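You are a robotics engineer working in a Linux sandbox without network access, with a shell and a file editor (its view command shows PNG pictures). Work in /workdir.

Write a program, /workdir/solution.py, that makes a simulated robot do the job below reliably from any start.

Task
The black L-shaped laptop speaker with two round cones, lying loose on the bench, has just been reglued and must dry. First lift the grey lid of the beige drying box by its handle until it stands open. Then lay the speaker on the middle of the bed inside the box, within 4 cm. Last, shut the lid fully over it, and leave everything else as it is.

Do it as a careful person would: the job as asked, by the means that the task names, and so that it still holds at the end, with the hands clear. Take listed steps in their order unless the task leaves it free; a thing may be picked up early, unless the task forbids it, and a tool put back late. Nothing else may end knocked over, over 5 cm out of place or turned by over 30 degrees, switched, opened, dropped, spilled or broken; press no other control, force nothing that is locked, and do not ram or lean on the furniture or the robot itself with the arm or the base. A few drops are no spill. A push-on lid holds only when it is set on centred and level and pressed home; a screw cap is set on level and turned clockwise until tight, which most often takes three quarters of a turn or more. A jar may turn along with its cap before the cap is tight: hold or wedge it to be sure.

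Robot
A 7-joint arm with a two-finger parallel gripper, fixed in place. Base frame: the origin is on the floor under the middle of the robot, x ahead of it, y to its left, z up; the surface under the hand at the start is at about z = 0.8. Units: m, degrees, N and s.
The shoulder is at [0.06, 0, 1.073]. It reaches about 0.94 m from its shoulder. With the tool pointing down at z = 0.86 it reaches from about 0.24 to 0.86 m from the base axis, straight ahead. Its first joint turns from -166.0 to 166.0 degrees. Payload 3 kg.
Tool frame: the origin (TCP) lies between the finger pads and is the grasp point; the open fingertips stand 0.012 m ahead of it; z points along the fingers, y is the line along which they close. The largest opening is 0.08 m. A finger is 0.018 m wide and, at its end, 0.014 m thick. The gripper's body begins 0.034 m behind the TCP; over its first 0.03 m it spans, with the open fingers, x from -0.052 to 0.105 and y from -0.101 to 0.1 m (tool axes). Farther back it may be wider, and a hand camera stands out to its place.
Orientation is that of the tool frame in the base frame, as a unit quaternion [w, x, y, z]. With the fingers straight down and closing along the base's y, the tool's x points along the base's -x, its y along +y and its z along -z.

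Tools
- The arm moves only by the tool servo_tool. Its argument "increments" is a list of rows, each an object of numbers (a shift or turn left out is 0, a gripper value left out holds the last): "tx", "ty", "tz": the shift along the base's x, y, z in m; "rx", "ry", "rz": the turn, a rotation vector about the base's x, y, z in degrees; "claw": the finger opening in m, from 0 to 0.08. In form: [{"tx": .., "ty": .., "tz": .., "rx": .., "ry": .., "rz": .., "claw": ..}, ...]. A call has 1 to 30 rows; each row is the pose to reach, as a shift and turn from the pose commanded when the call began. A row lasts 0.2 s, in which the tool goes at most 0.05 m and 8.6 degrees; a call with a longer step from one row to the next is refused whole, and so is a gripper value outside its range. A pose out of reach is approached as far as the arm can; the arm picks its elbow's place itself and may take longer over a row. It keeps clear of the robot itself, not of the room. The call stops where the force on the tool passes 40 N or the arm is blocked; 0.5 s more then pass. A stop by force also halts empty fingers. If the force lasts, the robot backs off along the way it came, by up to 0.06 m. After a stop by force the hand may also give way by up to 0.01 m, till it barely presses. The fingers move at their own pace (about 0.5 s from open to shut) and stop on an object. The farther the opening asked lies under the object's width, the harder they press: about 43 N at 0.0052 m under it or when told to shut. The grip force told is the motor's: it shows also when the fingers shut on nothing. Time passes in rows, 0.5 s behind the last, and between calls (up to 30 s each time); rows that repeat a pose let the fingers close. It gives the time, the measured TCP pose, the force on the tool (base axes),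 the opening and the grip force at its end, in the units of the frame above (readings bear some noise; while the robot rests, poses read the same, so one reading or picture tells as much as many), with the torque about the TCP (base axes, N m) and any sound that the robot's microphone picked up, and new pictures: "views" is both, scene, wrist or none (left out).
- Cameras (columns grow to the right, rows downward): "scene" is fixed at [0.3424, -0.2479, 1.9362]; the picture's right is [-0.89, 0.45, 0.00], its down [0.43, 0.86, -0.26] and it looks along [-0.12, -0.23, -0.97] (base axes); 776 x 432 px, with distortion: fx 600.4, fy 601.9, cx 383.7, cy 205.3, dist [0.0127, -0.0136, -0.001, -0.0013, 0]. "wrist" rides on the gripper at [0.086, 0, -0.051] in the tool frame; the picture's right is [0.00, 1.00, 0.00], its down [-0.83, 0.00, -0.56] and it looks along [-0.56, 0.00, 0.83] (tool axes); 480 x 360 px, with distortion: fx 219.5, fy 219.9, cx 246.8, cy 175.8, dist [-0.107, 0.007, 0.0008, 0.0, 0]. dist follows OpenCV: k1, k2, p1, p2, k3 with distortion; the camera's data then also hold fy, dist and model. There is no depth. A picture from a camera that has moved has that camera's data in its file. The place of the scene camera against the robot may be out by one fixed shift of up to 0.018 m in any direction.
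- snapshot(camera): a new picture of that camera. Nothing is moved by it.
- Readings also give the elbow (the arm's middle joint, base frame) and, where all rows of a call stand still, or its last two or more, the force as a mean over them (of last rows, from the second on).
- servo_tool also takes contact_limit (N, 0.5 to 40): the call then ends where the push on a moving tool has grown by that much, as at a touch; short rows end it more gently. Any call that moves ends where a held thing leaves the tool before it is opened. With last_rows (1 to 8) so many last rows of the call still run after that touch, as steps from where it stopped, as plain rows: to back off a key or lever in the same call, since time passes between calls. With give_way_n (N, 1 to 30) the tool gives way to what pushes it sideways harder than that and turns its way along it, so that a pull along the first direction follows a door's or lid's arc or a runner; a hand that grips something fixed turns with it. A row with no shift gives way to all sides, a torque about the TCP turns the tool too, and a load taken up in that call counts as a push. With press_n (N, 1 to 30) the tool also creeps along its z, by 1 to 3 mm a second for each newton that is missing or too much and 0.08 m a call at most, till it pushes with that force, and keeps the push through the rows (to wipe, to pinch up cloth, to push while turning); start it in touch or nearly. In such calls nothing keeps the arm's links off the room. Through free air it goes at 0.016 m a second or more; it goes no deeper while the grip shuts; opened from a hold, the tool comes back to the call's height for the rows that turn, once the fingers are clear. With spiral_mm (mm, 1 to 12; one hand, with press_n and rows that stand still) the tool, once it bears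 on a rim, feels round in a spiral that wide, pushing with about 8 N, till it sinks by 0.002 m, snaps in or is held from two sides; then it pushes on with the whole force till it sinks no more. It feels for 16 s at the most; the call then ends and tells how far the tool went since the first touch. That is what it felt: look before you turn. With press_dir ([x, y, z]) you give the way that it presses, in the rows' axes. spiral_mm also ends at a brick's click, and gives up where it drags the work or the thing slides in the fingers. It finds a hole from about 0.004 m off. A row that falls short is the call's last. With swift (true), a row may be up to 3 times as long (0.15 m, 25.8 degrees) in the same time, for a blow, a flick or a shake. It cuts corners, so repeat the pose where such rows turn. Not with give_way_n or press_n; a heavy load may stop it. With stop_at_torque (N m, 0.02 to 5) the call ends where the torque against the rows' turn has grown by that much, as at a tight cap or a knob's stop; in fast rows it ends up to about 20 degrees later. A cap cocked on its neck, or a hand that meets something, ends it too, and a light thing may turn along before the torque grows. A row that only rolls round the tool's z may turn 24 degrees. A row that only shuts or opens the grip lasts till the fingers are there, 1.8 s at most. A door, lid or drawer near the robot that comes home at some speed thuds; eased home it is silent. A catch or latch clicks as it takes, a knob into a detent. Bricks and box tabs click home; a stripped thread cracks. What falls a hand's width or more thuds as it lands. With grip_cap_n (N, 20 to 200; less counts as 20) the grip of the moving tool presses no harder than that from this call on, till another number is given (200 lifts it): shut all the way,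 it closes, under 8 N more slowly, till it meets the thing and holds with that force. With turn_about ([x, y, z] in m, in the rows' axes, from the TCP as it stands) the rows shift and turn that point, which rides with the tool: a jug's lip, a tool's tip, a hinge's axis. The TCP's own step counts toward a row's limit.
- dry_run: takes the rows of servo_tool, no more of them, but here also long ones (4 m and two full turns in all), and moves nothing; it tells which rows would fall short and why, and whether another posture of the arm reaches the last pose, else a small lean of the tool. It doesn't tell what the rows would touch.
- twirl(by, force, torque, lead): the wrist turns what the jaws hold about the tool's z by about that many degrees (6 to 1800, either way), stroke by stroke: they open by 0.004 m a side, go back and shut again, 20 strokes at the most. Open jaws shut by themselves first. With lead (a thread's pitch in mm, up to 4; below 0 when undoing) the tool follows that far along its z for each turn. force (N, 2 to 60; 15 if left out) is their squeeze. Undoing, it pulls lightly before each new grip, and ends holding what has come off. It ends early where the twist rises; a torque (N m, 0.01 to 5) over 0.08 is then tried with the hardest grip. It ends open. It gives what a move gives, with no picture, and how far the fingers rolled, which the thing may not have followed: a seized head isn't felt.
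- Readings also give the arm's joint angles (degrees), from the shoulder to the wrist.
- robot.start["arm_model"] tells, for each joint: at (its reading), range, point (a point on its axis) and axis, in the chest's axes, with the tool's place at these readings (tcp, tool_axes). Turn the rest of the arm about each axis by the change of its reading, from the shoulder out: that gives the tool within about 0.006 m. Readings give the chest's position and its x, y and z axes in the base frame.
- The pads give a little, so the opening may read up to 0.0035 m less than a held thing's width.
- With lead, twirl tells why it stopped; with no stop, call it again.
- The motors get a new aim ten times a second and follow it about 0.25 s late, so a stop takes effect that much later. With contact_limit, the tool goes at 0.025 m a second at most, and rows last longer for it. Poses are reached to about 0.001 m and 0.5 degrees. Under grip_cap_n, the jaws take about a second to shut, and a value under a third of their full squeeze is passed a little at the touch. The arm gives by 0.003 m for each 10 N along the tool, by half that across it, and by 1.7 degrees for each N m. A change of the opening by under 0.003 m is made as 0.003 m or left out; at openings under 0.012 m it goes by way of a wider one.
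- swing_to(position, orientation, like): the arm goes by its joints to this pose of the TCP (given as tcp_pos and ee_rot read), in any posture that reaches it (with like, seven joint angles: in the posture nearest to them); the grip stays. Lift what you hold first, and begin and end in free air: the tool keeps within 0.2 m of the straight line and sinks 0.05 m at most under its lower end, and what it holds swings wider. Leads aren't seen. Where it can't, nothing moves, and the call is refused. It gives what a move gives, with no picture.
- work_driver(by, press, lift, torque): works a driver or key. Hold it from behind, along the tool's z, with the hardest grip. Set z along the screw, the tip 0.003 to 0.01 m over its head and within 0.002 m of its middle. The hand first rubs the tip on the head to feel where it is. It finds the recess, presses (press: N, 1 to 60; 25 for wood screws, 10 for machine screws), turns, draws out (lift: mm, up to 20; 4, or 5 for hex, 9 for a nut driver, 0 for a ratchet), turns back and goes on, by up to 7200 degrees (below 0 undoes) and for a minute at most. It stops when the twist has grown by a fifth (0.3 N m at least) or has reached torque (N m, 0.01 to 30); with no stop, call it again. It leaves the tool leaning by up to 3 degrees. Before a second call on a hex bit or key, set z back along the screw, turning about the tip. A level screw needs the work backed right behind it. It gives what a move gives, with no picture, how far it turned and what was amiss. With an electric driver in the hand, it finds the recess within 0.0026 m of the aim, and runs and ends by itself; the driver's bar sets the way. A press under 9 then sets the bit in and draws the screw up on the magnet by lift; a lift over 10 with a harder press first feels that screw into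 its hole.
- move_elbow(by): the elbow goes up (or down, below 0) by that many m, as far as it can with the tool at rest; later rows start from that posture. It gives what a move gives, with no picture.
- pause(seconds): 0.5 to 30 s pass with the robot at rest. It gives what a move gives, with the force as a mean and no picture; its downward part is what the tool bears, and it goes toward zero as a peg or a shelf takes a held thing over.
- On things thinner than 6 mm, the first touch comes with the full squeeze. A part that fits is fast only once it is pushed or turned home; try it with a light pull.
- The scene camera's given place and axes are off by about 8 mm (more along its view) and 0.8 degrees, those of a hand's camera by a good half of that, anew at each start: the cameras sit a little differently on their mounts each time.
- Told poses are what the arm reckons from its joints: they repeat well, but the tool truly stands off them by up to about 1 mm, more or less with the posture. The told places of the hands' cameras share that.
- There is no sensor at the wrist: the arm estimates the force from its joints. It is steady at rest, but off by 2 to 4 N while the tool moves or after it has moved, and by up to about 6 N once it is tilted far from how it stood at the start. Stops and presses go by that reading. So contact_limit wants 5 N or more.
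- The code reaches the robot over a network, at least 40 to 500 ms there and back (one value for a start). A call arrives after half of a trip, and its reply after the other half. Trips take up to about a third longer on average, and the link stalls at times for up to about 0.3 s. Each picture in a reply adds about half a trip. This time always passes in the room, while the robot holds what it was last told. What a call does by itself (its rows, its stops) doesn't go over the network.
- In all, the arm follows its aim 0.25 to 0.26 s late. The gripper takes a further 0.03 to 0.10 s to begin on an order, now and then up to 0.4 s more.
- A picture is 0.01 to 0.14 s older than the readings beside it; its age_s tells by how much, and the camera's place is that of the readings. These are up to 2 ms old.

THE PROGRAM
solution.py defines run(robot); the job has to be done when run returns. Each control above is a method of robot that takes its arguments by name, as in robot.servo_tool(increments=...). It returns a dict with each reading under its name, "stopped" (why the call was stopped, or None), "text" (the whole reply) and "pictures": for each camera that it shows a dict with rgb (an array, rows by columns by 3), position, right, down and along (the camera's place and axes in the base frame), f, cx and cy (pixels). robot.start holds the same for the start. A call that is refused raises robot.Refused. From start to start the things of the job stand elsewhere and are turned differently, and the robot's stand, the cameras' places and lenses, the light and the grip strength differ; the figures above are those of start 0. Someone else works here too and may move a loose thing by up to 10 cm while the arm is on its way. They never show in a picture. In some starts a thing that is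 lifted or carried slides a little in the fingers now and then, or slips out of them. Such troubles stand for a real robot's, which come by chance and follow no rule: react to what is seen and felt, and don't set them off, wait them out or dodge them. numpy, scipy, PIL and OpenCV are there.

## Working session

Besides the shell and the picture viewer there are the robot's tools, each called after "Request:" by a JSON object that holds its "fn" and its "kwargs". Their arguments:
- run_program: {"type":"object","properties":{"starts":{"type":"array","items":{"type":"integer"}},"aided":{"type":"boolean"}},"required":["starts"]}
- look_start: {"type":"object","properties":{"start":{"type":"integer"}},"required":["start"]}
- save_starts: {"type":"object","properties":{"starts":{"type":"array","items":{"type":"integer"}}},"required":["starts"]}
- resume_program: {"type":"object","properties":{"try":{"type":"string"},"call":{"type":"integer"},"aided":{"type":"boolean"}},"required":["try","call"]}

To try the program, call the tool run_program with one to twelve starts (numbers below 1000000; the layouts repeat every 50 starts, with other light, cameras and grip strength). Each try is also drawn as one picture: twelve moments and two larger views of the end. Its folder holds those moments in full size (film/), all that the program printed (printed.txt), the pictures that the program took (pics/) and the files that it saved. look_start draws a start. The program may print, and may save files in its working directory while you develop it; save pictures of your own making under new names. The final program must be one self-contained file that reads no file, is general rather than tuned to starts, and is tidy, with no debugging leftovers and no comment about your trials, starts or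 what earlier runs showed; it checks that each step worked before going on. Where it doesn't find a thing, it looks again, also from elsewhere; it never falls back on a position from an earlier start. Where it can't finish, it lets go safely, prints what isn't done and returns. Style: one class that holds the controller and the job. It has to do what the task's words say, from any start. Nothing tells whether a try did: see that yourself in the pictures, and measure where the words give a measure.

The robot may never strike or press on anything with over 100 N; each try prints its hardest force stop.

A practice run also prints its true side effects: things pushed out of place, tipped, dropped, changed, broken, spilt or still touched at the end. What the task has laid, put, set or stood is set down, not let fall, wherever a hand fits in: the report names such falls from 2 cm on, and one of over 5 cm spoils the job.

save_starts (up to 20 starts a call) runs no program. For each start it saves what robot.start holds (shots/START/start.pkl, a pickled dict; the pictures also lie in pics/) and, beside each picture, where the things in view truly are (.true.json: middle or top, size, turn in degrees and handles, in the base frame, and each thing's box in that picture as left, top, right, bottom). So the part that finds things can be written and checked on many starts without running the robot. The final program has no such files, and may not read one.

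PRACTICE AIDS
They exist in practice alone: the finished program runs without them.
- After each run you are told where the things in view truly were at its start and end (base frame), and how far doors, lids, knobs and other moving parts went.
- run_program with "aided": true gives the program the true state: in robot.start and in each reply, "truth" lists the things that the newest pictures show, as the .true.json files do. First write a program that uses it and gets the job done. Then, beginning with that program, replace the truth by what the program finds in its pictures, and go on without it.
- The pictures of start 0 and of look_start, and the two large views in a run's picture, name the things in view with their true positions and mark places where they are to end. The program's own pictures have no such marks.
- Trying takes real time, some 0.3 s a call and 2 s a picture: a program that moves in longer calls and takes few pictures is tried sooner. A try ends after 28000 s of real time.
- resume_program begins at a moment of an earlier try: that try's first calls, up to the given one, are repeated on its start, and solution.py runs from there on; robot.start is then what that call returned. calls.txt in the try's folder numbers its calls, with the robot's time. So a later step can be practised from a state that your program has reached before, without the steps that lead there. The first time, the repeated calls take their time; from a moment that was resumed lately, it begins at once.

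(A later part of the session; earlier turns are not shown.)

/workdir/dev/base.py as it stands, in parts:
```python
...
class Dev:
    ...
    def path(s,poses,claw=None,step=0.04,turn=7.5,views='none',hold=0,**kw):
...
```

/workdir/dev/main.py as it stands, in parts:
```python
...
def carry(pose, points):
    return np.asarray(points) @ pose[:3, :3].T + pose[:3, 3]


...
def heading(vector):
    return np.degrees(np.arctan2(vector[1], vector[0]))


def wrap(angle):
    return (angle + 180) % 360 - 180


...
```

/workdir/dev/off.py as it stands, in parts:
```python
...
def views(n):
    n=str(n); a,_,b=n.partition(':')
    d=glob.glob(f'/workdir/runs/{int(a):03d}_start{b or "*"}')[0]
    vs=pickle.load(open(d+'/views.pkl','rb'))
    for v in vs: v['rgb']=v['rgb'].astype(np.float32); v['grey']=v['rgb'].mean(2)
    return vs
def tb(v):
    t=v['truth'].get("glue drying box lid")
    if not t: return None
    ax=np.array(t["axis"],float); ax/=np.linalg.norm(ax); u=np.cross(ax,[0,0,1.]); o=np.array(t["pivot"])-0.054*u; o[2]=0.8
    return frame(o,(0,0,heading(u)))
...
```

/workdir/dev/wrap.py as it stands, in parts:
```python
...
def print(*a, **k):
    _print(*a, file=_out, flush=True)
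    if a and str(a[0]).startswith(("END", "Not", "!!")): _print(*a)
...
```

```bash
cd /workdir && for s in 0 2 5 7 19 23; do echo "=== $s"; grep -v "lid True\|survey" runs/009_start$s/log.txt | cut -c1-230 | head -40; done; cat dev/inhand.py dev/t_hand.py
```

```text
=== 0
   #17 servo_tool t=40.9 stopped=None F=[2.9, 1.6, -7.8] p=[0.5041, -0.7588, 0.9609] q=[-63.5, 55.5, 5.7, 63.7, 15.6, 23.0, -118.8]
   #24 servo_tool t=51.7 stopped=stopped in row 5: the force on the tool changed by as much as was asked; the commanded pose now lies on the row's line, as far along as the tool got F=[3.3, 1.1, -0.6] p=[0.4588, -0.7152, 0.9359] q
   #24 move short: err [  1.1  -1.3 -19.8] [ 0.1 -0.  -0.2] q=[-68.9, 45.3, 11.1, 86.3, 21.4, 11.4, -128.6]
   #30 servo_tool t=60.6 stopped=stopped in row 5: the force on the tool changed by as much as was asked; the commanded pose now lies on the row's line, as far along as the tool got F=[1.7, 0.0, 2.7] p=[0.46, -0.7148, 0.9366] q=[-
   #30 move short: err [  0.    0.1 -20.3] [ 0.2 -0.  -0.1] q=[-69.5, 45.3, 11.8, 86.3, 19.4, 11.6, -126.8]
#50 look_on_bench 0.97 at [-0.626  0.027 -0.002] chg [-0.3 -1.8  0. ] [ 0.   0.  -0.8] err [ 0.9 -1.8  0.3] [0.  0.  0.2] 0
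#57 still_there 0.86 at [-0.627  0.029 -0.   ] chg [-1.5  1.1  1.3] [-0.3 -0.4  0.3] err [-0.6 -0.8  1.6] [-0.3 -0.4  0.5] 0
#60 still_there 0.57 at [-0.625  0.029 -0.001] chg [ 1.4  1.  -1. ] [-0.2 -0.6 -1.4] err [0.8 0.2 0.6] [-0.6 -1.  -0.9] 0
#63 still_held 0.61 at [-0.626  0.031  0.026] chg [-1.6  0.8  2. ] [0.3 1.9 0.4] err [-1.   1.2  1.6] [-0.2  1.1 -0.6] 0
#66 still_held 0.58 at [-0.462 -0.     0.025] chg [-1.4 -0.   0.5] [0.3 0.3 0.2] err [-1.9  1.   2.1] [0.1 0.  0.2] 1
   #68 servo_tool t=122.0 stopped=stopped in row 6: the force on the tool changed by as much as was asked; the commanded pose now lies on the row's line, as far along as the tool got F=[0.6, -1.8, -0.3] p=[0.1656, -0.4001, 0.814] 
   #68 move short: err [-0.6 -0.1 -3.1] [ 0.3 -0.2 -0. ] q=[-163.4, -73.8, 100.7, 146.4, 91.4, 69.8, -78.0]
#73 look_on_bench 0.98 at [-0.458 -0.003 -0.002] chg [-0.3 -0.6  0. ] [ 0.   0.  -2.6] err [-0.5 -1.7  0.3] [0.  0.  0.4] 0
#76 still_there 0.88 at [-0.458 -0.003 -0.001] chg [-0.2 -0.1  0.4] [-0.4 -0.9 -0.1] err [-0.7 -1.8  0.7] [-0.4 -0.9  0.3] 0
#79 still_there 0.55 at [-0.455 -0.003 -0.002] chg [ 3.3  0.1 -0.5] [-0.   0.  -2.1] err [ 2.6 -1.7  0.3] [-0.4 -0.9 -1.8] 0
#82 still_held 0.55 at [-0.458 -0.002  0.024] chg [-3.2  1.   0.9] [0.  0.2 0.8] err [0.  0.1 1. ] [-0.2 -0.5 -1.9] 0
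#85 still_held 0.55 at [-0.419  0.001  0.025] chg [-0.9  0.9  0.3] [0.1 0.1 1.2] err [-0.8  1.5  0.8] [-0.1  0.2  0.1] 1
#92 look_on_bench 0.83 at [-0.421 -0.002 -0.002] chg [ 0.  -0.3  0. ] [ 0.   0.  -0.9] err [ 0.6 -0.4 -0.7] [ 0.   0.  -0.9] 4
#95 still_there 0.85 at [-0.422 -0.002 -0.   ] chg [-0.5 -0.8  1.4] [ 0.7 -1.6 -2.1] err [ 0.  -1.2  0.7] [ 0.7 -1.6 -2.9] 4
#98 still_there 0.49 at [-0.419 -0.002 -0.001] chg [ 3.   0.5 -0.5] [ 2.1 -1.1  0.6] err [ 3.  -0.8  0.3] [ 2.8 -2.8 -2.4] 4
   #100 servo_tool t=161.3 stopped=stopped in row 4: the held thing left the tool; the commanded pose is now the measured one F=[0.6, -1.8, -2.0] p=[0.1899, -0.4243, 0.8413] q=[-161.9, -70.6, 97.7, 148.1, 102.2, 67.6, -82.2]
   #100 move short: err [-0.   0.1  0.1] [ 0.1 -0.  -0. ] q=[-161.9, -70.6, 97.7, 148.1, 102.2, 67.6, -82.2]
#105 look_on_bench 0.97 at [-0.431 -0.003 -0.002] chg [ 0.3 -0.9  0. ] [ 0.   0.  -1.3] err [-0.9 -1.3  0.3] [ 0.   0.  -0.3] 0
#108 still_there 0.76 at [-0.432 -0.002 -0.   ] chg [-0.5  0.8  1.1] [ 0.5 -0.1  0.8] err [-1.4 -0.5  1.4] [ 0.5 -0.1  0.5] 0
#111 still_there 0.50 at [-0.434  0.     0.001] chg [-2.6  2.3  1.1] [-0.2 -0.2 -0.4] err [-4.   1.8  2.5] [ 0.3 -0.3  0.1] 0
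#114 still_held 0.57 at [-0.432 -0.     0.025] chg [ 2.8 -0.8 -0.2] [-0.4  0.1 -0.7] err [-1.7  1.1  0.8] [-0.  -0.1 -0.6] 0
#117 still_held 0.56 at [-0.418 -0.     0.025] chg [-0.1  0.1  0.3] [-0.   0.1 -0. ] err [-0.9  1.2  1. ] [ 0.  -0.1 -0.9] 0
#124 look_on_bench 0.71 at [-0.413 -0.002 -0.002] chg [ 3.3 -0.   0. ] [ 0.   0.  -3.4] err [ 3.7 -1.7 -0.7] [ 0.   0.  -2.4] 2
#127 still_there 0.87 at [-0.417 -0.001  0.   ] chg [-4.   1.2  2. ] [-0.2 -0.5  1.5] err [-0.3 -0.3  1.3] [-0.2 -0.5 -1. ] 2
#130 still_there 0.52 at [-0.415 -0.001  0.   ] chg [ 1.9  0.1 -0.4] [ 0.1 -1.4 -0.1] err [ 1.6 -0.2  1. ] [-0.1 -1.9 -1.1] 2
   #132 servo_tool t=200.6 stopped=stopped in row 4: the held thing left the tool; the commanded pose is now the measured one F=[2.2, -0.4, -0.2] p=[0.1941, -0.426, 0.8424] q=[-161.9, -69.1, 98.0, 147.2, 100.1, 65.5, -81.9]
   #132 move short: err [ 0.4  0.3 -0.5] [-0.1  0.   0.1] q=[-161.9, -69.1, 98.0, 147.2, 100.1, 65.5, -81.9]
#137 look_on_bench 0.92 at [-0.422  0.    -0.002] chg [1.8 0.6 0. ] [ 0.   0.  -3.4] err [ 1.5 -0.4 -0.7] [ 0.   0.  -0.4] 4
#140 still_there 0.77 at [-0.423 -0.     0.001] chg [-0.8 -0.7  2.5] [ 0.7 -1.7 -1.5] err [ 0.7 -1.1  1.8] [ 0.7 -1.7 -1.9] 4
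#143 still_there 0.40 at [-0.424 -0.     0.   ] chg [-1.1 -0.3 -0.8] [ 0.5 -0.5 -2.5] err [-0.4 -1.3  1.1] [ 1.2 -2.2 -4.4] 4
#147 look_on_bench 0.92 at [-0.423  0.    -0.002] chg [0.6 0.3 0. ] [0.  0.  2.3] err [ 1.3 -0.8 -0.7] [ 0.   0.  -0.7] 4
#150 still_there 0.78 at [-0.422 -0.    -0.   ] chg [ 0.3 -0.2  1.2] [ 1.9 -0.7 -1. ] err [ 1.6 -1.   0.5] [ 1.8 -0.7 -1.7] 4
#153 still_there 0.51 at [-0.424  0.    -0.001] chg [-1.4  0.5 -0.7] [ 0.4 -0.6  0.7] err [ 0.3 -0.4 -0.1] [ 2.2 -1.3 -1. ] 4
#156 still_held 0.50 at [-0.424  0.003  0.026] chg [-0.2  1.7  2.2] [ 0.7 -0.  -0.2] err [-0.9  1.2  1. ] [ 3.  -1.3 -0.9] 4
#159 still_held 0.58 at [-0.419  0.     0.025] chg [-0.4  0.4  0.4] [ 0.3 -0.4 -0.2] err [-1.9  0.9  2. ] [-0.  -0.4 -1.2] 0
=== 2
   #24 servo_tool t=47.1 stopped=stopped in row 5: the force on the tool changed by as much as was asked; the commanded pose now lies on the row's line, as far along as the tool got F=[-0.4, -0.8, 1.0] p=[0.069, -0.8289, 0.9359] q
   #24 move short: err [  1.4  -0.5 -20.8] [ 0.1 -0.1 -0.2] q=[-113.8, 52.3, 29.5, 80.3, -56.1, 17.3, -53.9]
   #30 servo_tool t=54.3 stopped=stopped in row 5: the force on the tool changed by as much as was asked; the commanded pose now lies on the row's line, as far along as the tool got F=[-0.8, -0.5, 0.8] p=[0.0705, -0.8299, 0.9372] 
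   #30 move short: err [ -0.4  -0.3 -21.5] [-0.1  0.1  0.3] q=[-112.7, 51.8, 28.2, 80.0, -53.6, 17.7, -54.9]
   #36 servo_tool t=61.6 stopped=stopped in row 5: the force on the tool changed by as much as was asked; the commanded pose now lies on the row's line, as far along as the tool got F=[1.5, -0.7, 1.6] p=[0.0708, -0.8314, 0.9384] q
   #36 move short: err [ -0.6  -0.9 -21.4] [0.1 0.  0.1] q=[-111.8, 51.6, 27.2, 79.8, -51.4, 17.3, -56.5]
#56 look_on_bench 0.97 at [-0.597  0.028 -0.002] chg [-2.  -0.8  0. ] [0.  0.  0.2] err [ 0.9 -1.2  0.3] [0.  0.  0.2] 0
#63 still_there 0.87 at [-0.599  0.028 -0.002] chg [-1.2  0.1  0. ] [0.  0.1 0.4] err [-0.4 -1.1  0.3] [0.  0.1 0.6] 0
#66 still_there 0.58 at [-0.594  0.028 -0.003] chg [ 4.3 -0.  -1.4] [-1.1 -0.7 -3.1] err [ 3.9 -1.1 -1. ] [-1.1 -0.6 -2.5] 0
   #68 servo_tool t=104.9 stopped=stopped in row 4: the held thing left the tool; the commanded pose is now the measured one F=[-1.7, 0.7, 1.6] p=[0.1123, -0.2584, 0.838] q=[-138.1, -51.7, 88.0, 172.7, 82.2, 52.5, -38.7]
   #68 move short: err [0.  0.3 0.4] [-0.  0. -0.] q=[-138.1, -51.7, 88.0, 172.7, 82.2, 52.5, -38.7]
#73 look_on_bench 0.97 at [-0.602  0.027 -0.002] chg [-1.6 -1.1  0. ] [ 0.   0.  -0.1] err [ 0.4 -1.6  0.3] [0.  0.  0.9] 0
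#80 still_there 0.87 at [-0.603  0.027 -0.002] chg [-0.9  0.3 -0. ] [ 0.1 -0.2 -0.3] err [-0.4 -1.2  0.3] [ 0.1 -0.2  0.6] 0
#83 still_there 0.53 at [-0.6    0.027 -0.002] chg [ 2.4 -0.6 -0.4] [-0.1  0.2 -1.1] err [ 2.  -1.8 -0.1] [-0.   0.  -0.5] 0
#86 still_held 0.58 at [-0.603  0.029  0.025] chg [-2.5  1.8  1. ] [-0.   1.2  0.3] err [-1.3  0.   0.6] [-0.1  1.3 -0.3] 0
#93 look_on_bench 0.98 at [-0.601  0.027 -0.002] chg [-2.1 -1.6  0. ] [ 0.   0.  -0.1] err [-0.3 -0.9  0.3] [0.  0.  0.9] 0
#100 still_there 0.88 at [-0.601  0.027 -0.002] chg [ 0.1 -0.3 -0.5] [-0.   0.  -0.2] err [-0.2 -1.2 -0.2] [-0.   0.   0.6] 0
#103 still_there 0.58 at [-0.598  0.027 -0.003] chg [ 3.8  0.6 -1.1] [-1.1 -0.9 -2.5] err [ 3.7 -0.6 -1.4] [-1.2 -0.9 -1.9] 0
#106 still_held 0.59 at [-0.6    0.027  0.023] chg [-2.7 -0.1  1.7] [0.2 1.  1.2] err [ 0.9 -0.7 -0.1] [-0.7  0.1 -1.8] 0
#113 look_on_bench 0.96 at [-0.606  0.026 -0.002] chg [ 0.4 -1.   0. ] [ 0.  0. -1.] err [ 0.4 -0.6  0.3] [ 0.  0. -0.] 0
   #120 move short: err [-54.2   2.4 -64.8] [-16.1   1.2 172.2] q=[-115.0, -44.9, 49.2, 173.8, 52.0, 39.6, -209.1]
#124 look_on_bench 0.97 at [-0.606  0.025 -0.002] chg [-0.5 -0.7  0. ] [ 0.   0.  -0.8] err [-0.1 -1.4  0.3] [0.  0.  0.2] 0
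   #131 move short: err [-54.    2.  -64.7] [-16.8   0.7 174.1] q=[-116.8, -46.8, 51.7, 173.9, 54.4, 40.9, -208.8]
#135 look_on_bench 0.97 at [-0.607  0.025 -0.002] chg [-0.4 -0.3  0. ] [ 0.   0.  -0.4] err [-0.4 -1.7  0.3] [0.  0.  0.6] 0
#146 still_there 0.93 at [-0.606  0.027 -0.002] chg [ 0.4  2.1 -0.2] [ 0.8 -0.2 -0.6] err [-0.1  0.4  0.1] [ 0.8 -0.2  0. ] 0
#149 still_there 0.46 at [-0.605  0.025 -0.003] chg [ 1.2 -2.7 -1.6] [-0.1 -0.2 -0.8] err [ 1.1 -2.2 -1.5] [ 0.7 -0.3 -0.8] 0
#152 still_held 0.47 at [-0.605  0.02   0.028] chg [-0.5 -5.3  6. ] [-1.4 -0.7  0.3] err [ 0.3 -8.2  4.9] [-0.5 -1.  -0.4] 0
   #154 servo_tool t=189.9 stopped=stopped in row 7: the held thing left the tool; the commanded pose is now the measured one F=[-0.5, 0.5, 1.5] p=[0.0071, -0.4258, 0.8337] q=[-144.8, 13.3, 43.5, 149.3, -20.4, 23.6, -80.9]
   #154 move short: err [0.2 0.2 0.2] [-0.   0.2 -0.3] q=[-144.8, 13.3, 43.5, 149.3, -20.4, 23.6, -80.9]
#159 look_on_bench 0.98 at [-0.465  0.004 -0.002] chg [-1.3 -1.6  0. ] [ 0.  0. -2.] err [-0.5 -1.5  0.3] [0. 0. 1.] 0
#162 still_there 0.90 at [-0.464  0.005 -0.002] chg [ 0.6  0.8 -0.4] [-0.8 -0.6 -0.9] err [ 0.1 -0.7 -0.1] [-0.8 -0.6  0. ] 0
#165 still_there 0.40 at [-0.459 -0.005 -0.002] chg [ 4.6 -9.8  0.1] [ 1.7 -0.7  2.7] err [  4.8 -10.4   0.1] [ 0.9 -1.3  2.7] 0
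#169 look_on_bench 0.97 at [-0.465  0.004 -0.002] chg [-0.5 -0.8  0. ] [ 0.   0.  -1.7] err [-0.3 -1.5  0.3] [0.  0.  1.3] 0
#172 still_there 0.91 at [-0.464  0.004 -0.002] chg [ 0.3  0.3 -0.3] [-0.2 -0.6 -0.4] err [-0.  -1.2 -0. ] [-0.2 -0.6  1. ] 0
#175 still_there 0.40 at [-0.465  0.003 -0.001] chg [-1.1 -1.7  1.2] [ 1.  -0.7  1.1] err [-1.  -2.9  1.2] [ 0.8 -1.2  2. ] 0
!! Traceback (most recent call last):
  File "solution.py", line 800, in run
    try: job.run()
         ~~~~~~~^^
  File "solution.py", line 735, in run
=== 5
#38 look_on_bench 0.98 at [-0.63  -0.037 -0.002] chg [-1.6 -0.8  0. ] [0.  0.  1.3] err [ 1.6 -1.1  0.3] [0.  0.  0.3] 0
#41 still_there 0.91 at [-0.631 -0.038 -0.002] chg [-0.1 -0.9 -0.1] [-0.4 -0.1 -0.4] err [ 1.4 -2.1  0.2] [-0.4 -0.1 -0.2] 0
#44 still_there 0.50 at [-0.632 -0.04  -0.001] chg [-0.7 -2.4  1.1] [ 1.2 -0.4  2.3] err [ 0.7 -4.4  1.3] [ 0.8 -0.5  2.1] 0
#47 still_held 0.49 at [-0.629 -0.04   0.023] chg [ 2.7 -0.2 -1.1] [-0.2 -0.   0.3] err [ 3.9 -2.8 -0.5] [ 0.9 -0.7  2.3] 0
#50 still_held 0.46 at [-0.461  0.002  0.026] chg [-1.1  2.5  0.5] [-0.  -0.6  0.3] err [ 2.5 -1.5  0.7] [ 0.1 -0.3  2.5] 1
#57 look_on_bench 0.98 at [-0.461 -0.    -0.002] chg [-1.4 -0.3  0. ] [ 0.   0.  -1.7] err [ 1.7 -2.   0.3] [0.  0.  0.3] 0
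#60 still_there 0.90 at [-0.462 -0.001 -0.   ] chg [-1.1 -0.3  1.3] [-0.1 -0.8  0. ] err [ 0.5 -2.3  1.6] [-0.1 -0.8  0.3] 0
#63 still_there 0.46 at [-0.46   0.002  0.   ] chg [2.4 2.6 0.9] [ 0.2 -1.2 -0.5] err [2.9 0.3 2.5] [ 0.1 -1.9 -0.2] 0
#66 still_held 0.48 at [-0.463  0.001  0.024] chg [-2.6 -1.1 -0.7] [0.3 2.2 0.3] err [-0.2  0.2  0.9] [0.2 0.4 0.1] 0
#69 still_held 0.52 at [-0.457 -0.001  0.025] chg [ 3.3 -0.9 -0.9] [ 0.  -0.6  1.1] err [2.6 0.1 0.7] [ 0.  -0.9  1.1] 1
#76 look_on_bench 0.98 at [-0.461 -0.001 -0.002] chg [-1.7  1.2  0. ] [0.  0.  0.1] err [ 1.2 -2.   0.3] [0.  0.  1.1] 0
#79 still_there 0.91 at [-0.462 -0.002 -0.001] chg [-0.4 -0.9  0.5] [ 0.1 -0.6 -0.2] err [ 0.9 -2.9  0.8] [ 0.2 -0.6  0.9] 0
   #81 servo_tool t=142.2 stopped=stopped in row 5: the force on the tool changed by as much as was asked; the commanded pose now lies on the row's line, as far along as the tool got F=[-0.6, -0.3, 1.0] p=[0.3955, 0.3338, 0.8251] 
   #81 move short: err [-2.9  0.7 -8.7] [-0.1  0.1 -0.2] q=[-3.5, 22.2, 45.1, 141.3, -75.4, 29.0, 114.0]
#85 look_on_bench 0.98 at [-0.497  0.052 -0.002] chg [-2.1 -0.4  0. ] [ 0.  0. -2.] err [ 1.9 -2.2  0.3] [0. 0. 1.] 0
#88 still_there 0.91 at [-0.497  0.051 -0.002] chg [-0.1 -1.  -0. ] [-0.5 -0.4 -0.9] err [ 1.8 -3.2  0.3] [-0.5 -0.4  0.1] 0
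#91 still_there 0.49 at [-0.496  0.042 -0.001] chg [ 1.5 -8.4  0.4] [1.7 0.5 3.5] err [  3.3 -11.6   0.7] [1.2 0.1 3.5] 0
#94 still_held 0.47 at [-0.497  0.044  0.024] chg [-1.2  2.2  0.3] [-0.3 -0.7  0.3] err [ 1.4 -7.5  0.3] [ 0.9 -0.7  2.9] 0
#97 still_held 0.46 at [-0.46   0.     0.025] chg [ 0.6  1.1 -0.6] [0.5 0.4 1.3] err [ 2.1 -6.4  0.6] [0.6 0.2 4.4] 1
   #99 servo_tool t=166.8 stopped=stopped in row 6: the force on the tool changed by as much as was asked; the commanded pose now lies on the row's line, as far along as the tool got F=[1.2, -0.3, 1.4] p=[0.3988, 0.3433, 0.8159] q
   #99 move short: err [-0.5  0.3 -1.4] [-0.1  0.1  0.3] q=[12.9, 21.2, 31.1, 138.7, -66.4, 29.0, 114.0]
#104 look_on_bench 0.98 at [-0.46   0.004 -0.002] chg [0.1 1.  0. ] [0.  0.  1.9] err [ 1.9 -2.3  0.3] [0.  0.  0.9] 0
#107 still_there 0.90 at [-0.461  0.006 -0.001] chg [-1.3  1.1  1. ] [-0.6 -0.8 -0.7] err [ 0.6 -1.2  1.3] [-0.6 -0.8  0.2] 0
#110 still_there 0.43 at [-0.457  0.006 -0.001] chg [3.6 0.6 0.1] [ 0.8 -1.   1.1] err [ 4.2 -0.6  1.4] [ 0.3 -1.8  1.3] 0
#113 still_held 0.52 at [-0.458  0.007  0.023] chg [-1.3  0.4 -1.1] [ 0.2  1.1 -0.4] err [ 2.1  0.1 -0.1] [ 0.3 -0.6  1.2] 0
#116 still_held 0.52 at [-0.416 -0.     0.029] chg [ 0.2 -0.5 -0.2] [-0.2 -1.5  0.2] err [ 3.2 -0.3  0.1] [-0.7 -7.5  1.2] 5
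#119 still_held 0.56 at [-0.19   0.001  0.031] chg [-3.9  1.1  1.2] [ 0.3  2.4 -0.8] err [-1.3 -0.6  0.5] [-0.6 -5.5  0.4] 6
   #121 servo_tool t=195.1 stopped=stopped in row 4: the held thing left the tool; the commanded pose is now the measured one F=[0.7, -1.6, 0.5] p=[0.579, 0.3335, 0.8442] q=[6.3, 31.2, 27.1, 118.3, -66.4, 29.9, 91.9]
   #121 move short: err [-170.4   21.1   56.4] [-0.3 -4.1 -0.7] q=[6.3, 31.2, 27.1, 118.3, -66.4, 29.9, 91.9]
#126 look_on_bench 0.77 at [-0.202 -0.003 -0.002] chg [6.5 1.8 0. ] [0.  0.  3.1] err [ 4.1 -1.9 -2.7] [ 0.   0.  -0.9] 3
#129 still_there 0.79 at [-0.202 -0.004 -0.001] chg [ 0.9 -1.4  0.4] [ 0.6  1.  -0.4] err [ 4.9 -3.4 -2.3] [ 0.6  1.  -1.3] 3
#132 still_there 0.40 at [-0.2   -0.004  0.   ] chg [ 2.1 -0.1  1.6] [ 0.5 -0.3 -0.6] err [ 7.1 -3.5 -0.7] [ 1.1  0.7 -1.9] 3
#136 look_on_bench 0.76 at [-0.203 -0.003 -0.002] chg [ 4.4 -1.6  0. ] [ 0.   0.  -2.5] err [ 3.3 -2.  -2.7] [ 0.   0.  -0.5] 3
#139 still_there 0.77 at [-0.201 -0.004 -0.002] chg [ 2.2 -1.4 -0.3] [ 0.3  0.6 -1.3] err [ 5.5 -3.4 -3. ] [ 0.3  0.6 -1.8] 3
#142 still_there 0.39 at [-0.206 -0.005  0.   ] chg [-4.5 -0.8  2.3] [ 1.2 -0.8 -3.5] err [ 1.  -4.1 -0.7] [ 1.5 -0.2 -5.3] 3
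#146 look_on_bench 0.77 at [-0.203 -0.003 -0.002] chg [ 4.  -1.6  0. ] [ 0.   0.  -2.8] err [ 3.5 -2.1 -2.7] [ 0.   0.  -0.8] 3
#149 still_there 0.78 at [-0.201 -0.004 -0.002] chg [ 2.5 -1.4 -0.4] [ 0.2  0.4 -1.2] err [ 6.  -3.5 -3.1] [ 0.2  0.4 -2. ] 3
#152 still_there 0.40 at [-0.2   -0.004  0.   ] chg [0.4 0.1 2.7] [ 0.5 -0.3  0. ] err [ 6.4 -3.5 -0.4] [ 0.7  0.1 -2. ] 3
!! Traceback (most recent call last):
  File "solution.py", line 800, in run
=== 7
   #17 servo_tool t=40.9 stopped=None F=[-3.1, 1.3, -6.3] p=[0.8587, -0.4055, 0.9617] q=[-35.7, 63.3, 19.2, 50.2, -46.6, 35.3, -45.9]
#38 look_on_bench 0.99 at [-0.633 -0.054 -0.002] chg [-0.2  1.6  0. ] [0.  0.  2.4] err [1.4 0.3 0.3] [ 0.   0.  -0.6] 0
#41 still_there 0.91 at [-0.634 -0.054 -0.002] chg [-1.2 -0.4  0.5] [-0.3 -0.4  0.6] err [ 0.2 -0.1  0.8] [-0.3 -0.4 -0. ] 0
#44 still_there 0.49 at [-0.633 -0.057 -0.001] chg [ 1.5 -2.9  0.2] [ 0.5 -0.1 -0.9] err [ 1.7 -3.   1. ] [ 0.2 -0.5 -0.9] 0
#47 still_held 0.47 at [-0.639 -0.055  0.026] chg [-5.3  1.   2.7] [-0.7  0.7  0.1] err [-4.5 -2.6  2. ] [-0.4  0.3  0.2] 0
#50 still_held 0.41 at [-0.457 -0.001  0.024] chg [ 3.2 -0.2 -1.7] [-0.3 -2.2 -1. ] err [-1.1 -2.4  1.9] [-0.2 -2.1 -0.9] 1
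   #52 servo_tool t=98.3 stopped=stopped in row 6: the force on the tool changed by as much as was asked; the commanded pose now lies on the row's line, as far along as the tool got F=[-1.3, 0.6, 1.0] p=[0.5203, -0.0394, 0.8176] q
   #52 move short: err [-0.4  0.  -2.2] [-0.1 -0.3  0.1] q=[-130.0, -24.3, 136.6, 149.3, 30.1, 4.4, 30.9]
#57 look_on_bench 0.98 at [-0.459  0.003 -0.002] chg [-0.6  1.3  0. ] [ 0.   0.  -1.1] err [0.6 1.  0.3] [0.  0.  0.9] 0
#60 still_there 0.93 at [-0.458  0.002 -0.002] chg [ 0.2 -1.6 -0.1] [-0.4 -0.4 -1.1] err [ 0.8 -0.6  0.2] [-0.4 -0.4 -0.2] 0
#63 still_there 0.48 at [-0.457  0.003 -0.002] chg [1.3 1.2 0.2] [ 0.  -1.4 -1. ] err [2.  0.6 0.5] [-0.3 -1.8 -1.2] 0
#66 still_held 0.46 at [-0.465  0.002  0.021] chg [-7.4 -0.8 -1.7] [-1.  -8.7 -0.5] err [-5.9 -0.1 -1.3] [ -1.4 -10.6  -1.8] 0
#69 still_held 0.42 at [-0.46   0.001  0.026] chg [0.3 0.7 1.1] [ 1.1  4.8 -0.1] err [-6.6  0.6  0.4] [ 0.9  4.8 -0.9] 11
#76 look_on_bench 0.98 at [-0.453 -0.    -0.002] chg [-1.9 -0.6  0. ] [ 0.   0.  -0.9] err [0.6 0.3 0.3] [0.  0.  1.1] 0
#79 still_there 0.91 at [-0.454 -0.    -0.001] chg [-1.1 -0.1  0.9] [ 0.4 -0.2  0.6] err [-0.5  0.2  1.2] [ 0.4 -0.2  1.7] 0
#82 still_there 0.42 at [-0.454 -0.003 -0.001] chg [ 0.2 -2.8  0.2] [ 0.3 -0.6  1.6] err [-0.2 -2.6  1.4] [ 0.6 -0.8  3.3] 0
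#85 still_held 0.45 at [-0.449 -0.003  0.024] chg [ 5.   0.2 -0.3] [-0.1 -1.2  0.3] err [ 4.5 -2.3 -0.2] [ 0.5 -2.   2.6] 0
#88 still_held 0.48 at [-0.418  0.003  0.03 ] chg [-1.3  2.7 -0.2] [ 0.1 -0.3  0.7] err [3.5 0.3 0.5] [-1.  -8.2  4. ] 6
#91 still_held 0.51 at [-0.183 -0.     0.03 ] chg [ 2.3  0.2 -0.9] [ 0.1  0.4 -0.4] err [ 6.6  0.6 -0.3] [-0.9 -8.5  3.6] 7
   #92 move short: err [ 34.9  -4.1 -14.7] [-0.1 -0.   0.1] q=[-163.6, -89.7, 93.5, 63.2, 85.2, 63.7, 6.0]
#98 look_in_box nan at [ 0.002 -0.     0.036] chg [ 0. -0.  0.] [ 0.  0. -0.] err [ 26.8   3.8 -12.7] [0. 0. 9.] 27
#101 look_on_bench 0.25 at [-0.055  0.11  -0.002] chg [ 2.6 -2.8  0. ] [0.  0.  0.6] err [-42.8 106.6 -50.7] [ 0.   0.  16.6] 27
#101 look_on_bench 0.22 at [-0.064 -0.095 -0.002] chg [3.5 2.7 0. ] [0.  0.  8.7] err [-26.6 -98.5 -50.7] [  -0.    -0.  -173.3] 27
#101 look_on_bench 0.30 at [ 0.016  0.042 -0.002] chg [-2.7  0.8  0. ] [ 0.   0.  -2.8] err [ 35.9  47.2 -50.7] [ 0.   0.  -4.8] 27
#104 look_on_bench 0.37 at [-0.719  0.036 -0.002] chg [-5.9  1.2  0. ] [  0.    0.  -10.3] err [-693.4  -48.4  -50.7] [0.  0.  5.7] 27
#104 look_on_bench 0.34 at [-0.105 -0.233 -0.002] chg [ 7.  -8.8  0. ] [ 0.   0.  -5.4] err [ -50.6 -240.3  -50.7] [ 0.   0.  10.6] 27
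#104 look_on_bench 0.16 at [-0.503 -0.285 -0.002] chg [ 2.2 -2.9  0. ] [0.  0.  2.1] err [-439.7 -340.8  -50.7] [  0.    0.  150.1] 27
#107 look_on_bench 0.24 at [-0.371 -0.023 -0.002] chg [ 1.6 10.4  0. ] [ 0.   0.  -1.7] err [-341.   -64.5  -50.7] [ 0.   0.  -9.7] 27
#107 look_on_bench 0.18 at [-0.38   0.172 -0.002] chg [-1.2 -8.8  0. ] [0.  0.  8.4] err [-373.1  127.8  -50.7] [ 0.   0.  -5.6] 27
#107 look_on_bench 0.24 at [-0.718 -0.07  -0.002] chg [ 3.6 10.   0. ] [0.  0.  2.7] err [-678.9 -153.7  -50.7] [  0.    0.  168.7] 27
#110 look_on_bench 0.25 at [-0.716 -0.634 -0.002] chg [ 4.3 -0.7  0. ] [ 0.   0.  -0.2] err [-608.8 -713.   -50.7] [  0.    0.  171.8] 27
#110 look_on_bench 0.19 at [-0.504 -0.287 -0.002] chg [ 3.2 -1.1  0. ] [0.  0.  5.5] err [-440.4 -342.9  -50.7] [  0.    0.  153.5] 27
#110 look_on_bench 0.22 at [-0.359 -0.448 -0.002] chg [-3.  -6.8  0. ] [0.  0.  6.3] err [-276.2 -485.3  -50.7] [ 0.   0.  -1.7] 27
#113 look_on_bench 0.26 at [-0.033 -0.08  -0.002] chg [-0.  -1.5  0. ] [0.  0.  3.7] err [  1.6 -80.  -50.7] [  -0.    -0.  -178.3] 27
#113 look_on_bench 0.37 at [-0.052 -0.006 -0.002] chg [-3.1 -3.7  0. ] [0.  0.  5.3] err [-26.   -9.  -50.7] [0.  0.  3.3] 27
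#113 look_on_bench 0.15 at [-0.214  0.272 -0.002] chg [  9.2 -11.3   0. ] [ 0.   0.  -0.1] err [-220.5  247.2  -50.7] [  0.    0.  111.9] 27
#119 look_in_box 0.23 at [0.007 0.003 0.036] chg [5.2 2.9 0. ] [ 0.   0.  -2.4] err [ 31.5   7.5 -12.7] [0.  0.  6.6] 27
!! Traceback (most recent call last):
  File "solution.py", line 800, in run
    try: job.run()
=== 19
   #17 servo_tool t=36.4 stopped=None F=[-0.9, 2.6, -7.1] p=[0.8935, 0.12, 0.9609] q=[2.5, 47.1, 6.2, 78.9, -28.8, 16.3, -59.4]
   #24 servo_tool t=45.8 stopped=stopped in row 5: the force on the tool changed by as much as was asked; the commanded pose now lies on the row's line, as far along as the tool got F=[0.5, 0.9, 0.5] p=[0.8291, 0.1195, 0.9356] q=[
   #24 move short: err [  0.4  -0.6 -20.3] [-0.1 -0.2  0. ] q=[6.5, 38.5, -0.7, 97.2, -35.8, 5.5, -49.5]
   #30 servo_tool t=53.1 stopped=stopped in row 5: the force on the tool changed by as much as was asked; the commanded pose now lies on the row's line, as far along as the tool got F=[-3.3, 1.3, 2.4] p=[0.8302, 0.1202, 0.9364] q=
   #30 move short: err [ -0.3  -0.5 -20.5] [0.1 0.2 0.1] q=[7.0, 38.6, -1.1, 96.8, -36.7, 5.9, -48.3]
   #36 servo_tool t=60.4 stopped=stopped in row 5: the force on the tool changed by as much as was asked; the commanded pose now lies on the row's line, as far along as the tool got F=[-0.5, 2.9, 1.4] p=[0.833, 0.1199, 0.939] q=[5
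   #36 move short: err [  0.2  -1.5 -20.7] [ 0.3 -0.1 -0.4] q=[5.0, 38.8, 1.3, 96.0, -36.3, 7.3, -50.2]
   #42 servo_tool t=67.8 stopped=stopped in row 5: the force on the tool changed by as much as was asked; the commanded pose now lies on the row's line, as far along as the tool got F=[-2.8, 1.3, 1.4] p=[0.8337, 0.1201, 0.9405] q=
   #42 move short: err [ -0.1  -0.5 -21.6] [-0.1  0.1  0.3] q=[4.2, 38.8, 2.6, 95.5, -35.9, 9.0, -50.2]
   #48 servo_tool t=75.1 stopped=stopped in row 5: the force on the tool changed by as much as was asked; the commanded pose now lies on the row's line, as far along as the tool got F=[-2.2, 2.3, 0.8] p=[0.835, 0.1208, 0.9411] q=[
   #48 move short: err [ -0.7  -0.5 -21.2] [ 0.1 -0.1  0.1] q=[3.2, 38.9, 3.9, 95.0, -36.2, 9.5, -50.9]
   #54 servo_tool t=82.4 stopped=stopped in row 5: the force on the tool changed by as much as was asked; the commanded pose now lies on the row's line, as far along as the tool got F=[-2.3, 1.9, -0.1] p=[0.8369, 0.1202, 0.9426] q
   #54 move short: err [ -0.1  -1.1 -21.3] [ 0.3 -0.   0. ] q=[2.4, 39.1, 4.9, 94.4, -36.3, 10.4, -51.2]
   #60 servo_tool t=89.7 stopped=stopped in row 5: the force on the tool changed by as much as was asked; the commanded pose now lies on the row's line, as far along as the tool got F=[-0.6, -0.4, 1.2] p=[0.838, 0.1193, 0.9436] q=
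   #60 move short: err [  0.6  -0.7 -21.6] [ 0.1 -0.1  0. ] q=[1.4, 39.2, 6.0, 94.0, -36.2, 11.4, -51.9]
!! Traceback (most recent call last):
  File "solution.py", line 800, in run
    try: job.run()
         ~~~~~~~^^
  File "solution.py", line 734, in run
    self.open_lid()
    ~~~~~~~~~~~~~^^
  File "solution.py", line 539, in open_lid
    raise RuntimeError("the lid would not stand open")
RuntimeError: the lid would not stand open

END t 93.1 calls 64
=== 23
#190 look_on_bench 0.97 at [-0.586 -0.152 -0.   ] chg [0.9 0.1 0. ] [ 0.   0.  -0.9] err [-0.4 -0.4  0.3] [0.  0.  0.1] 0
#193 still_there 0.79 at [-0.585 -0.151 -0.001] chg [-0.1  1.6 -0.9] [-0.9 -1.2 -1.2] err [-0.5  1.1 -0.6] [-0.9 -1.2 -1.1] 0
   #195 servo_tool t=415.1 stopped=stopped in row 6: the force on the tool changed by as much as was asked; the commanded pose now lies on the row's line, as far along as the tool got F=[-0.4, 1.0, 2.3] p=[0.05, -0.3039, 0.8148] q
   #195 move short: err [ 0.   0.4 -0.9] [ 0.  -0.1  0.3] q=[-163.2, -41.9, 109.5, 166.5, 73.4, 22.6, 39.9]
#196 still_there 0.49 at [-0.585 -0.153 -0.002] chg [ 1.5 -0.6 -1.1] [ 0.5 -1.2  1.6] err [ 1.   0.5 -1.7] [-0.4 -2.4  0.5] 0
#199 still_held 0.47 at [-0.583 -0.156  0.023] chg [ 4.4  0.1 -0.9] [0.8 2.  0.4] err [ 5.  -1.3 -1.5] [ 0.5 -0.4  2.6] 0
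#202 still_held 0.50 at [-0.417  0.     0.026] chg [ 0.6  0.3 -0.5] [ 0.3 -1.4  0.1] err [ 5.7 -0.8 -2.5] [ 0.2 -3.4  3. ] 2
#209 look_on_bench 0.83 at [-0.423 -0.    -0.   ] chg [-0.3 -0.6  0. ] [ 0.   0.  -1.3] err [ 0.3  0.5 -0.7] [ 0.   0.  -0.3] 4
#212 still_there 0.77 at [-0.421 -0.001 -0.001] chg [ 2.  -0.3 -0.9] [ 0.7 -1.1 -3.2] err [ 2.4  0.2 -1.6] [ 0.7 -1.1 -3.5] 4
#215 still_there 0.44 at [-0.424 -0.    -0.002] chg [-2.6 -0.  -1.1] [ 1.1 -0.5  3.3] err [-0.2  0.4 -2.8] [ 1.7 -1.7 -0.2] 4
#218 still_held 0.46 at [-0.43   0.001  0.026] chg [-6.4  2.   3.5] [ -1.4 -11.   -0.2] err [-6.9  0.6  0.5] [  0.4 -12.7   1.3] 4
#221 still_held 0.46 at [-0.451 -0.001  0.02 ] chg [ 8.8 -0.5 -4.7] [ 2.4 11.4 -0. ] err [ 0.7 -0.  -2.4] [ 2.3 11.6  1.8] 11
   #223 servo_tool t=446.7 stopped=stopped in row 6: the force on the tool changed by as much as was asked; the commanded pose now lies on the row's line, as far along as the tool got F=[-1.0, 1.3, 3.5] p=[0.1898, -0.3968, 0.8153]
   #223 move short: err [-0.4  0.4 -1.5] [-0.1 -0.1 -0.2] q=[-156.5, -60.4, 109.2, 150.3, 98.4, 37.7, -28.0]
#228 look_on_bench 0.97 at [-0.463 -0.    -0.   ] chg [ 0.4 -0.8  0. ] [ 0.  0. -1.] err [ 0.2 -1.4  0.3] [ 0.  0. -0.] 0
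#231 still_there 0.91 at [-0.463  0.001 -0.001] chg [-0.2  0.8 -1.1] [-0.3 -0.7 -0.3] err [-0.  -0.6 -0.8] [-0.3 -0.7 -0.3] 0
#234 still_there 0.47 at [-0.459  0.001 -0.002] chg [ 3.4  0.6 -1.2] [-0.6  0.  -0.7] err [ 3.3  0.  -1.9] [-0.9 -0.7 -1. ] 0
#237 still_held 0.53 at [-0.458  0.002  0.023] chg [1.1 0.9 0.5] [ 1.4 -0.8  1.7] err [ 4.5  0.6 -2.5] [ 0.6 -1.6  1.9] 0
#240 still_held 0.54 at [-0.416 -0.001  0.028] chg [ 0.2 -0.2 -0.1] [0.3 0.1 0.4] err [ 5.3  1.2 -1.7] [-0.3 -4.1  2.6] 3
#247 look_on_bench 0.91 at [-0.425 -0.003 -0.   ] chg [0.7 0.8 0. ] [ 0.   0.  -0.3] err [ 1.1  1.  -0.7] [ 0.   0.  -0.3] 4
#250 still_there 0.76 at [-0.423 -0.003 -0.002] chg [ 1.9 -0.2 -1.6] [ 1.5 -0.7 -2. ] err [ 3.   0.8 -2.3] [ 1.5 -0.7 -2.2] 4
   #252 servo_tool t=479.2 stopped=stopped in row 6: the force on the tool changed by as much as was asked; the commanded pose now lies on the row's line, as far along as the tool got F=[0.2, 1.4, 2.8] p=[0.1862, -0.4343, 0.8152] 
   #252 move short: err [-0.4 -0.1 -0.8] [ 0.2  0.  -0. ] q=[-163.6, -62.5, 108.7, 145.3, 101.4, 41.7, -33.2]
#253 still_there 0.46 at [-0.429 -0.002 -0.003] chg [-6.8  0.6 -1.2] [-0.6 -0.2  4.4] err [-3.7  1.7 -3.6] [ 0.9 -0.9  2.2] 4
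#256 still_held 0.41 at [-0.424 -0.003  0.029] chg [ 6.  -1.3  6. ] [-1.  -5.8 -0.3] err [ 2.  -1.3  3.4] [-0.2 -6.6  2.8] 4
#259 still_held 0.44 at [-0.465  0.002  0.016] chg [-4.5  1.7 -8.5] [0.5 5.8 0.3] err [-2.9  0.5 -5.1] [0.1 5.8 4.2] 6
#266 look_on_bench 0.97 at [-0.458 -0.001 -0.   ] chg [-1.1 -0.8  0. ] [ 0.  0. -3.] err [ 0.5 -0.7  0.3] [0. 0. 1.] 0
#269 still_there 0.90 at [-0.458 -0.    -0.001] chg [-0.   0.5 -0.8] [ 0.4 -0.4  0.7] err [ 0.5 -0.2 -0.5] [ 0.4 -0.4  1.8] 0
#272 still_there 0.46 at [-0.451  0.001 -0.004] chg [ 7.5  1.5 -3.1] [-0.6 -0.2  1.6] err [ 7.9  1.6 -3.5] [-0.2 -0.6  3.4] 0
#275 still_held 0.51 at [-0.451 -0.     0.021] chg [ 0.1 -1.5  0.1] [ 1.1 -1.7 -0.5] err [ 7.9  0.  -3.4] [ 1.  -2.2  2.8] 0
#278 still_held 0.52 at [-0.416 -0.     0.028] chg [ 0.7 -0.3 -0. ] [-0.6 -0.5 -0.1] err [ 8.7 -0.6 -3.7] [-1.  -4.3  2.9] 2
#285 look_on_bench 0.92 at [-0.425 -0.004 -0.   ] chg [-0.  -0.5  0. ] [ 0.  0. -1.] err [ 0.7 -0.2 -0.7] [ 0.  0. -1.] 4
#288 still_there 0.72 at [-0.424 -0.004 -0.001] chg [ 1.1  0.5 -0.3] [ 1.3 -0.5 -1.6] err [ 1.8  0.3 -1. ] [ 1.3 -0.5 -2.6] 4
#291 still_there 0.48 at [-0.422 -0.004 -0.002] chg [ 1.6 -0.9 -1.3] [ 0.8 -0.6 -0.3] err [ 3.4 -0.7 -2.3] [ 2.1 -1.1 -2.9] 4
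#294 still_held 0.49 at [-0.423 -0.003  0.024] chg [-0.7  1.   1. ] [ 1.  -0.7  0.2] err [ 2.8 -0.3 -1.4] [ 3.1 -1.9  0.3] 3
#297 still_held 0.51 at [-0.418  0.     0.029] chg [-1.8  0.4  0.4] [0.1 0.1 0.1] err [ 1.4 -0.9 -1.2] [-0.7 -5.7  0.1] 5
#304 look_on_bench 0.90 at [-0.423  0.    -0.   ] chg [1.2 0.1 0. ] [ 0.   0.  -0.2] err [ 0.6  0.3 -0.7] [ 0.   0.  -1.2] 4
#307 still_there 0.83 at [-0.421  0.001 -0.001] chg [ 1.7  0.6 -0.6] [ 1.7 -0.7 -1. ] err [ 2.4  0.9 -1.3] [ 1.7 -0.7 -2.1] 4
#310 still_there 0.46 at [-0.422  0.001 -0.002] chg [-0.3  0.  -0.7] [ 0.8 -0.9  1.4] err [ 2.1  0.9 -2.1] [ 2.5 -1.6 -0.8] 4
#313 still_held 0.51 at [-0.422 -0.     0.025] chg [ 0.2 -0.7  1.1] [ 1.1 -0.2 -0.9] err [ 1.9 -1.3 -1. ] [ 3.5 -1.8  1.1] 3
import sys,time; sys.path.insert(0,'/workdir/dev')
from off import *
for run in sys.argv[1:]:
    print(run); 
    for v in views(run):
        if v['held'] is not None and v['on_hand']:
            t=v['truth']['left-channel speaker']; T=v['tool']
            print('  ',v['n'],(carry(np.linalg.inv(T),t['centre'])*1000).round(1),'yaw',round(wrap(t['yaw']+90-heading(-T[:3,0])),1),'tilt',t.get('tilt'),'toolpitch',round(np.degrees(np.arccos(-T[2,2])),1),v['opening'])
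import sys,time; sys.path.insert(0,'/workdir/dev')
from off import *
j=job(); rng=np.random.default_rng(0); M={v['run']:v['mount'] for v in pickle.load(open('/tmp/lid.pkl','rb'))}
for run in sys.argv[1:]:
  for v in [v for v in views(run) if v['held'] is not None and v['on_hand']][:6]:
    j.mount=M.get(run,v['mount']); T=v['tool']; t=v['truth']['left-channel speaker']
    S=ts(v)@frame((0,0,0.0003))
    if t.get('tilt',0)>1: continue
    out=[]
    for k in range(3):
        st=T@frame(np.array([[0,0,0],[.006,0,.003],[-.006,0,-.003]][k]),(0,[0,12,-12][k],0))@np.linalg.inv(T)@S
        p,sh=j.measure_speaker([v],st,(0.004, 0.0007, 0.003, 0.5, 7, 0.5),np.linalg.inv(S)@T)
        out.append(f"{sh:.2f} {err(S,p)}")
    print(run,v['n'],' | '.join(out),'%.2f'%j.clarity(v,S[None],0.001)[0])
```

```bash
cd /workdir && sed -n 440,456p dev/main.py; python - <<'E'
import sys; sys.path.insert(0,'/workdir/dev')
from off import *
v=views('9:5')[-1]; B=tb(v)
for k,t in v['truth'].items():
    c=t.get('centre') or t.get('top') or t.get('pivot')
    print(k, carry(np.linalg.inv(B),c).round(3) if c else None, t.get('size'), t.get('yaw') and round(wrap(t['yaw']-heading(B[:3,0]))), [x for x in t if x not in('name','centre','size','yaw')])
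print([ (v['n']) for v in views('9:5')])
E
python dev/off.py 9:5 116 119 126 129 132; cp view/a.png view/b.png; python dev/off.py 9:7 91 101 113 116 119
```

```text
        values, shares = self.fit(views, body, spread, (6, 4, 2))
        if shares.mean(axis=0).min() < 0.6:
            yaws = heading(start[:3, 0]) + np.arange(-40, 41, 2)
            start = self.match(views[-1], BOX_TEMPLATE[:1], start[:3, 3], 0.3, 0.003, yaws, start[2, 3])[0][1]
            values, shares = self.fit(views, body, spread, (8, 6, 4, 2))
            if shares.mean(axis=0).min() < 0.6:
                return False
        self.box = body(values)[1][0][1]
        angles = np.arange(0, 103, 1.0)
        scores = [sum(np.clip(self.edges(view, self.camera(view), shape, self.box @ lid_frame(angle), 1)[4], 0, 20).sum()
                      for view in views for shape in (LID, LID, LID_INSIDE)) for angle in angles]
        rough = angles[np.argmax(scores)]
        values, shares = self.fit(views, lid, np.array([3.0]), (2, 2))
        self.lid_angle = rough + values[0]
        return shares.max() > 0.5

    def look_at_box(self):
glue drying box lid [0.061 0.    0.123] None None ['handles', 'moves', 'axis', 'pivot', 'now', 'shut_open']
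left-channel speaker [-0.205 -0.003  0.008] [0.188, 0.072, 0.011] -92 ['tilt', 'foot_top_z']
glue drying box bed [0.    0.    0.036] [0.234, 0.097] -90 ['top']
right-hand fan wheel [-0.51  -0.29   0.004] None None ['moves', 'axis', 'pivot', 'now', 'shut_open']
right-hand laptop fan [-0.51  -0.291  0.004] [0.065, 0.057, 0.008] -90 ['tilt', 'foot_top_z']
battery link [-0.306 -0.309  0.004] [0.021, 0.008, 0.002] -82 ['tilt', 'foot_top_z']
screw tray [-0.33  -0.275  0.004] [0.14, 0.1, 0.009] -90 ['tilt', 'foot_top_z']
laptop [-0.267 -0.57   0.013] [0.362, 0.248, 0.017] -90 ['tilt', 'foot_top_z']
port board [-0.198 -0.412  0.017] [0.037, 0.086, 0.006] -90 ['tilt', 'foot_top_z']
flat driver [-0.104 -0.324  0.072] [0.014, 0.014, 0.135] -90 ['tilt', 'foot_top_z']
cross driver [-0.104 -0.287  0.072] [0.014, 0.014, 0.135] -90 ['tilt', 'foot_top_z']
logic board [-0.211 -0.594  0.014] [0.305, 0.112, 0.013] -90 ['tilt', 'foot_top_z']
five point driver [-0.105 -0.251  0.072] [0.014, 0.014, 0.135] -90 ['tilt', 'foot_top_z']
star driver [-0.105 -0.215  0.072] [0.014, 0.014, 0.135] -90 ['tilt', 'foot_top_z']
bottom cover [-0.279  0.031  0.002] [0.362, 0.239, 0.003] -88 ['tilt', 'foot_top_z']
fault note [-0.27   0.15   0.002] [0.05, 0.05, 0.0] -82 ['tilt', 'foot_top_z']
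rubber stamp [-0.235  0.265  0.033] [0.056, 0.027, 0.066] -90 ['tilt', 'foot_top_z']
index card [-0.34   0.295  0.001] [0.127, 0.076, 0.002] 0.0 ['tilt', 'foot_top_z']
glue drying box power key [-0.085  0.103  0.036] None None ['handles', 'moves', 'axis', 'now', 'shut_open']
glue drying box [-0.03   0.     0.031] [0.25, 0.17, 0.062] -90 ['tilt', 'foot_top_z']
driver block [-0.105 -0.27   0.021] [0.144, 0.052, 0.042] -90 ['tilt', 'foot_top_z']
glue drying box cord [0.132 0.007 0.061] None None ['corners', 'top_z']
desk lamp [-0.044  0.27   0.228] [0.17, 0.374, 0.456] -90 ['tilt', 'foot_top_z']
desk lamp switch [0.028 0.223 0.022] None None ['handles', 'moves', 'axis', 'now', 'shut_open']
glue drying box plug [0.167 0.    0.24 ] [0.036, 0.04, 0.043] -90 ['tilt', 'foot_top_z']
ink pad [-0.18   0.325  0.005] [0.084, 0.056, 0.011] -90 ['tilt', 'foot_top_z']
board screw [-0.316 -0.248  0.005] [0.005, 0.005, 0.005] -50 ['tilt', 'foot_top_z']
[0, 4, 6, 8, 10, 13, 22, 29, 35, 35, 38, 41, 44, 47, 50, 57, 60, 63, 66, 69, 76, 79, 85, 88, 91, 94, 97, 104, 107, 110, 113, 116, 119, 126, 129, 132, 136, 139, 142, 146, 149, 152]
```

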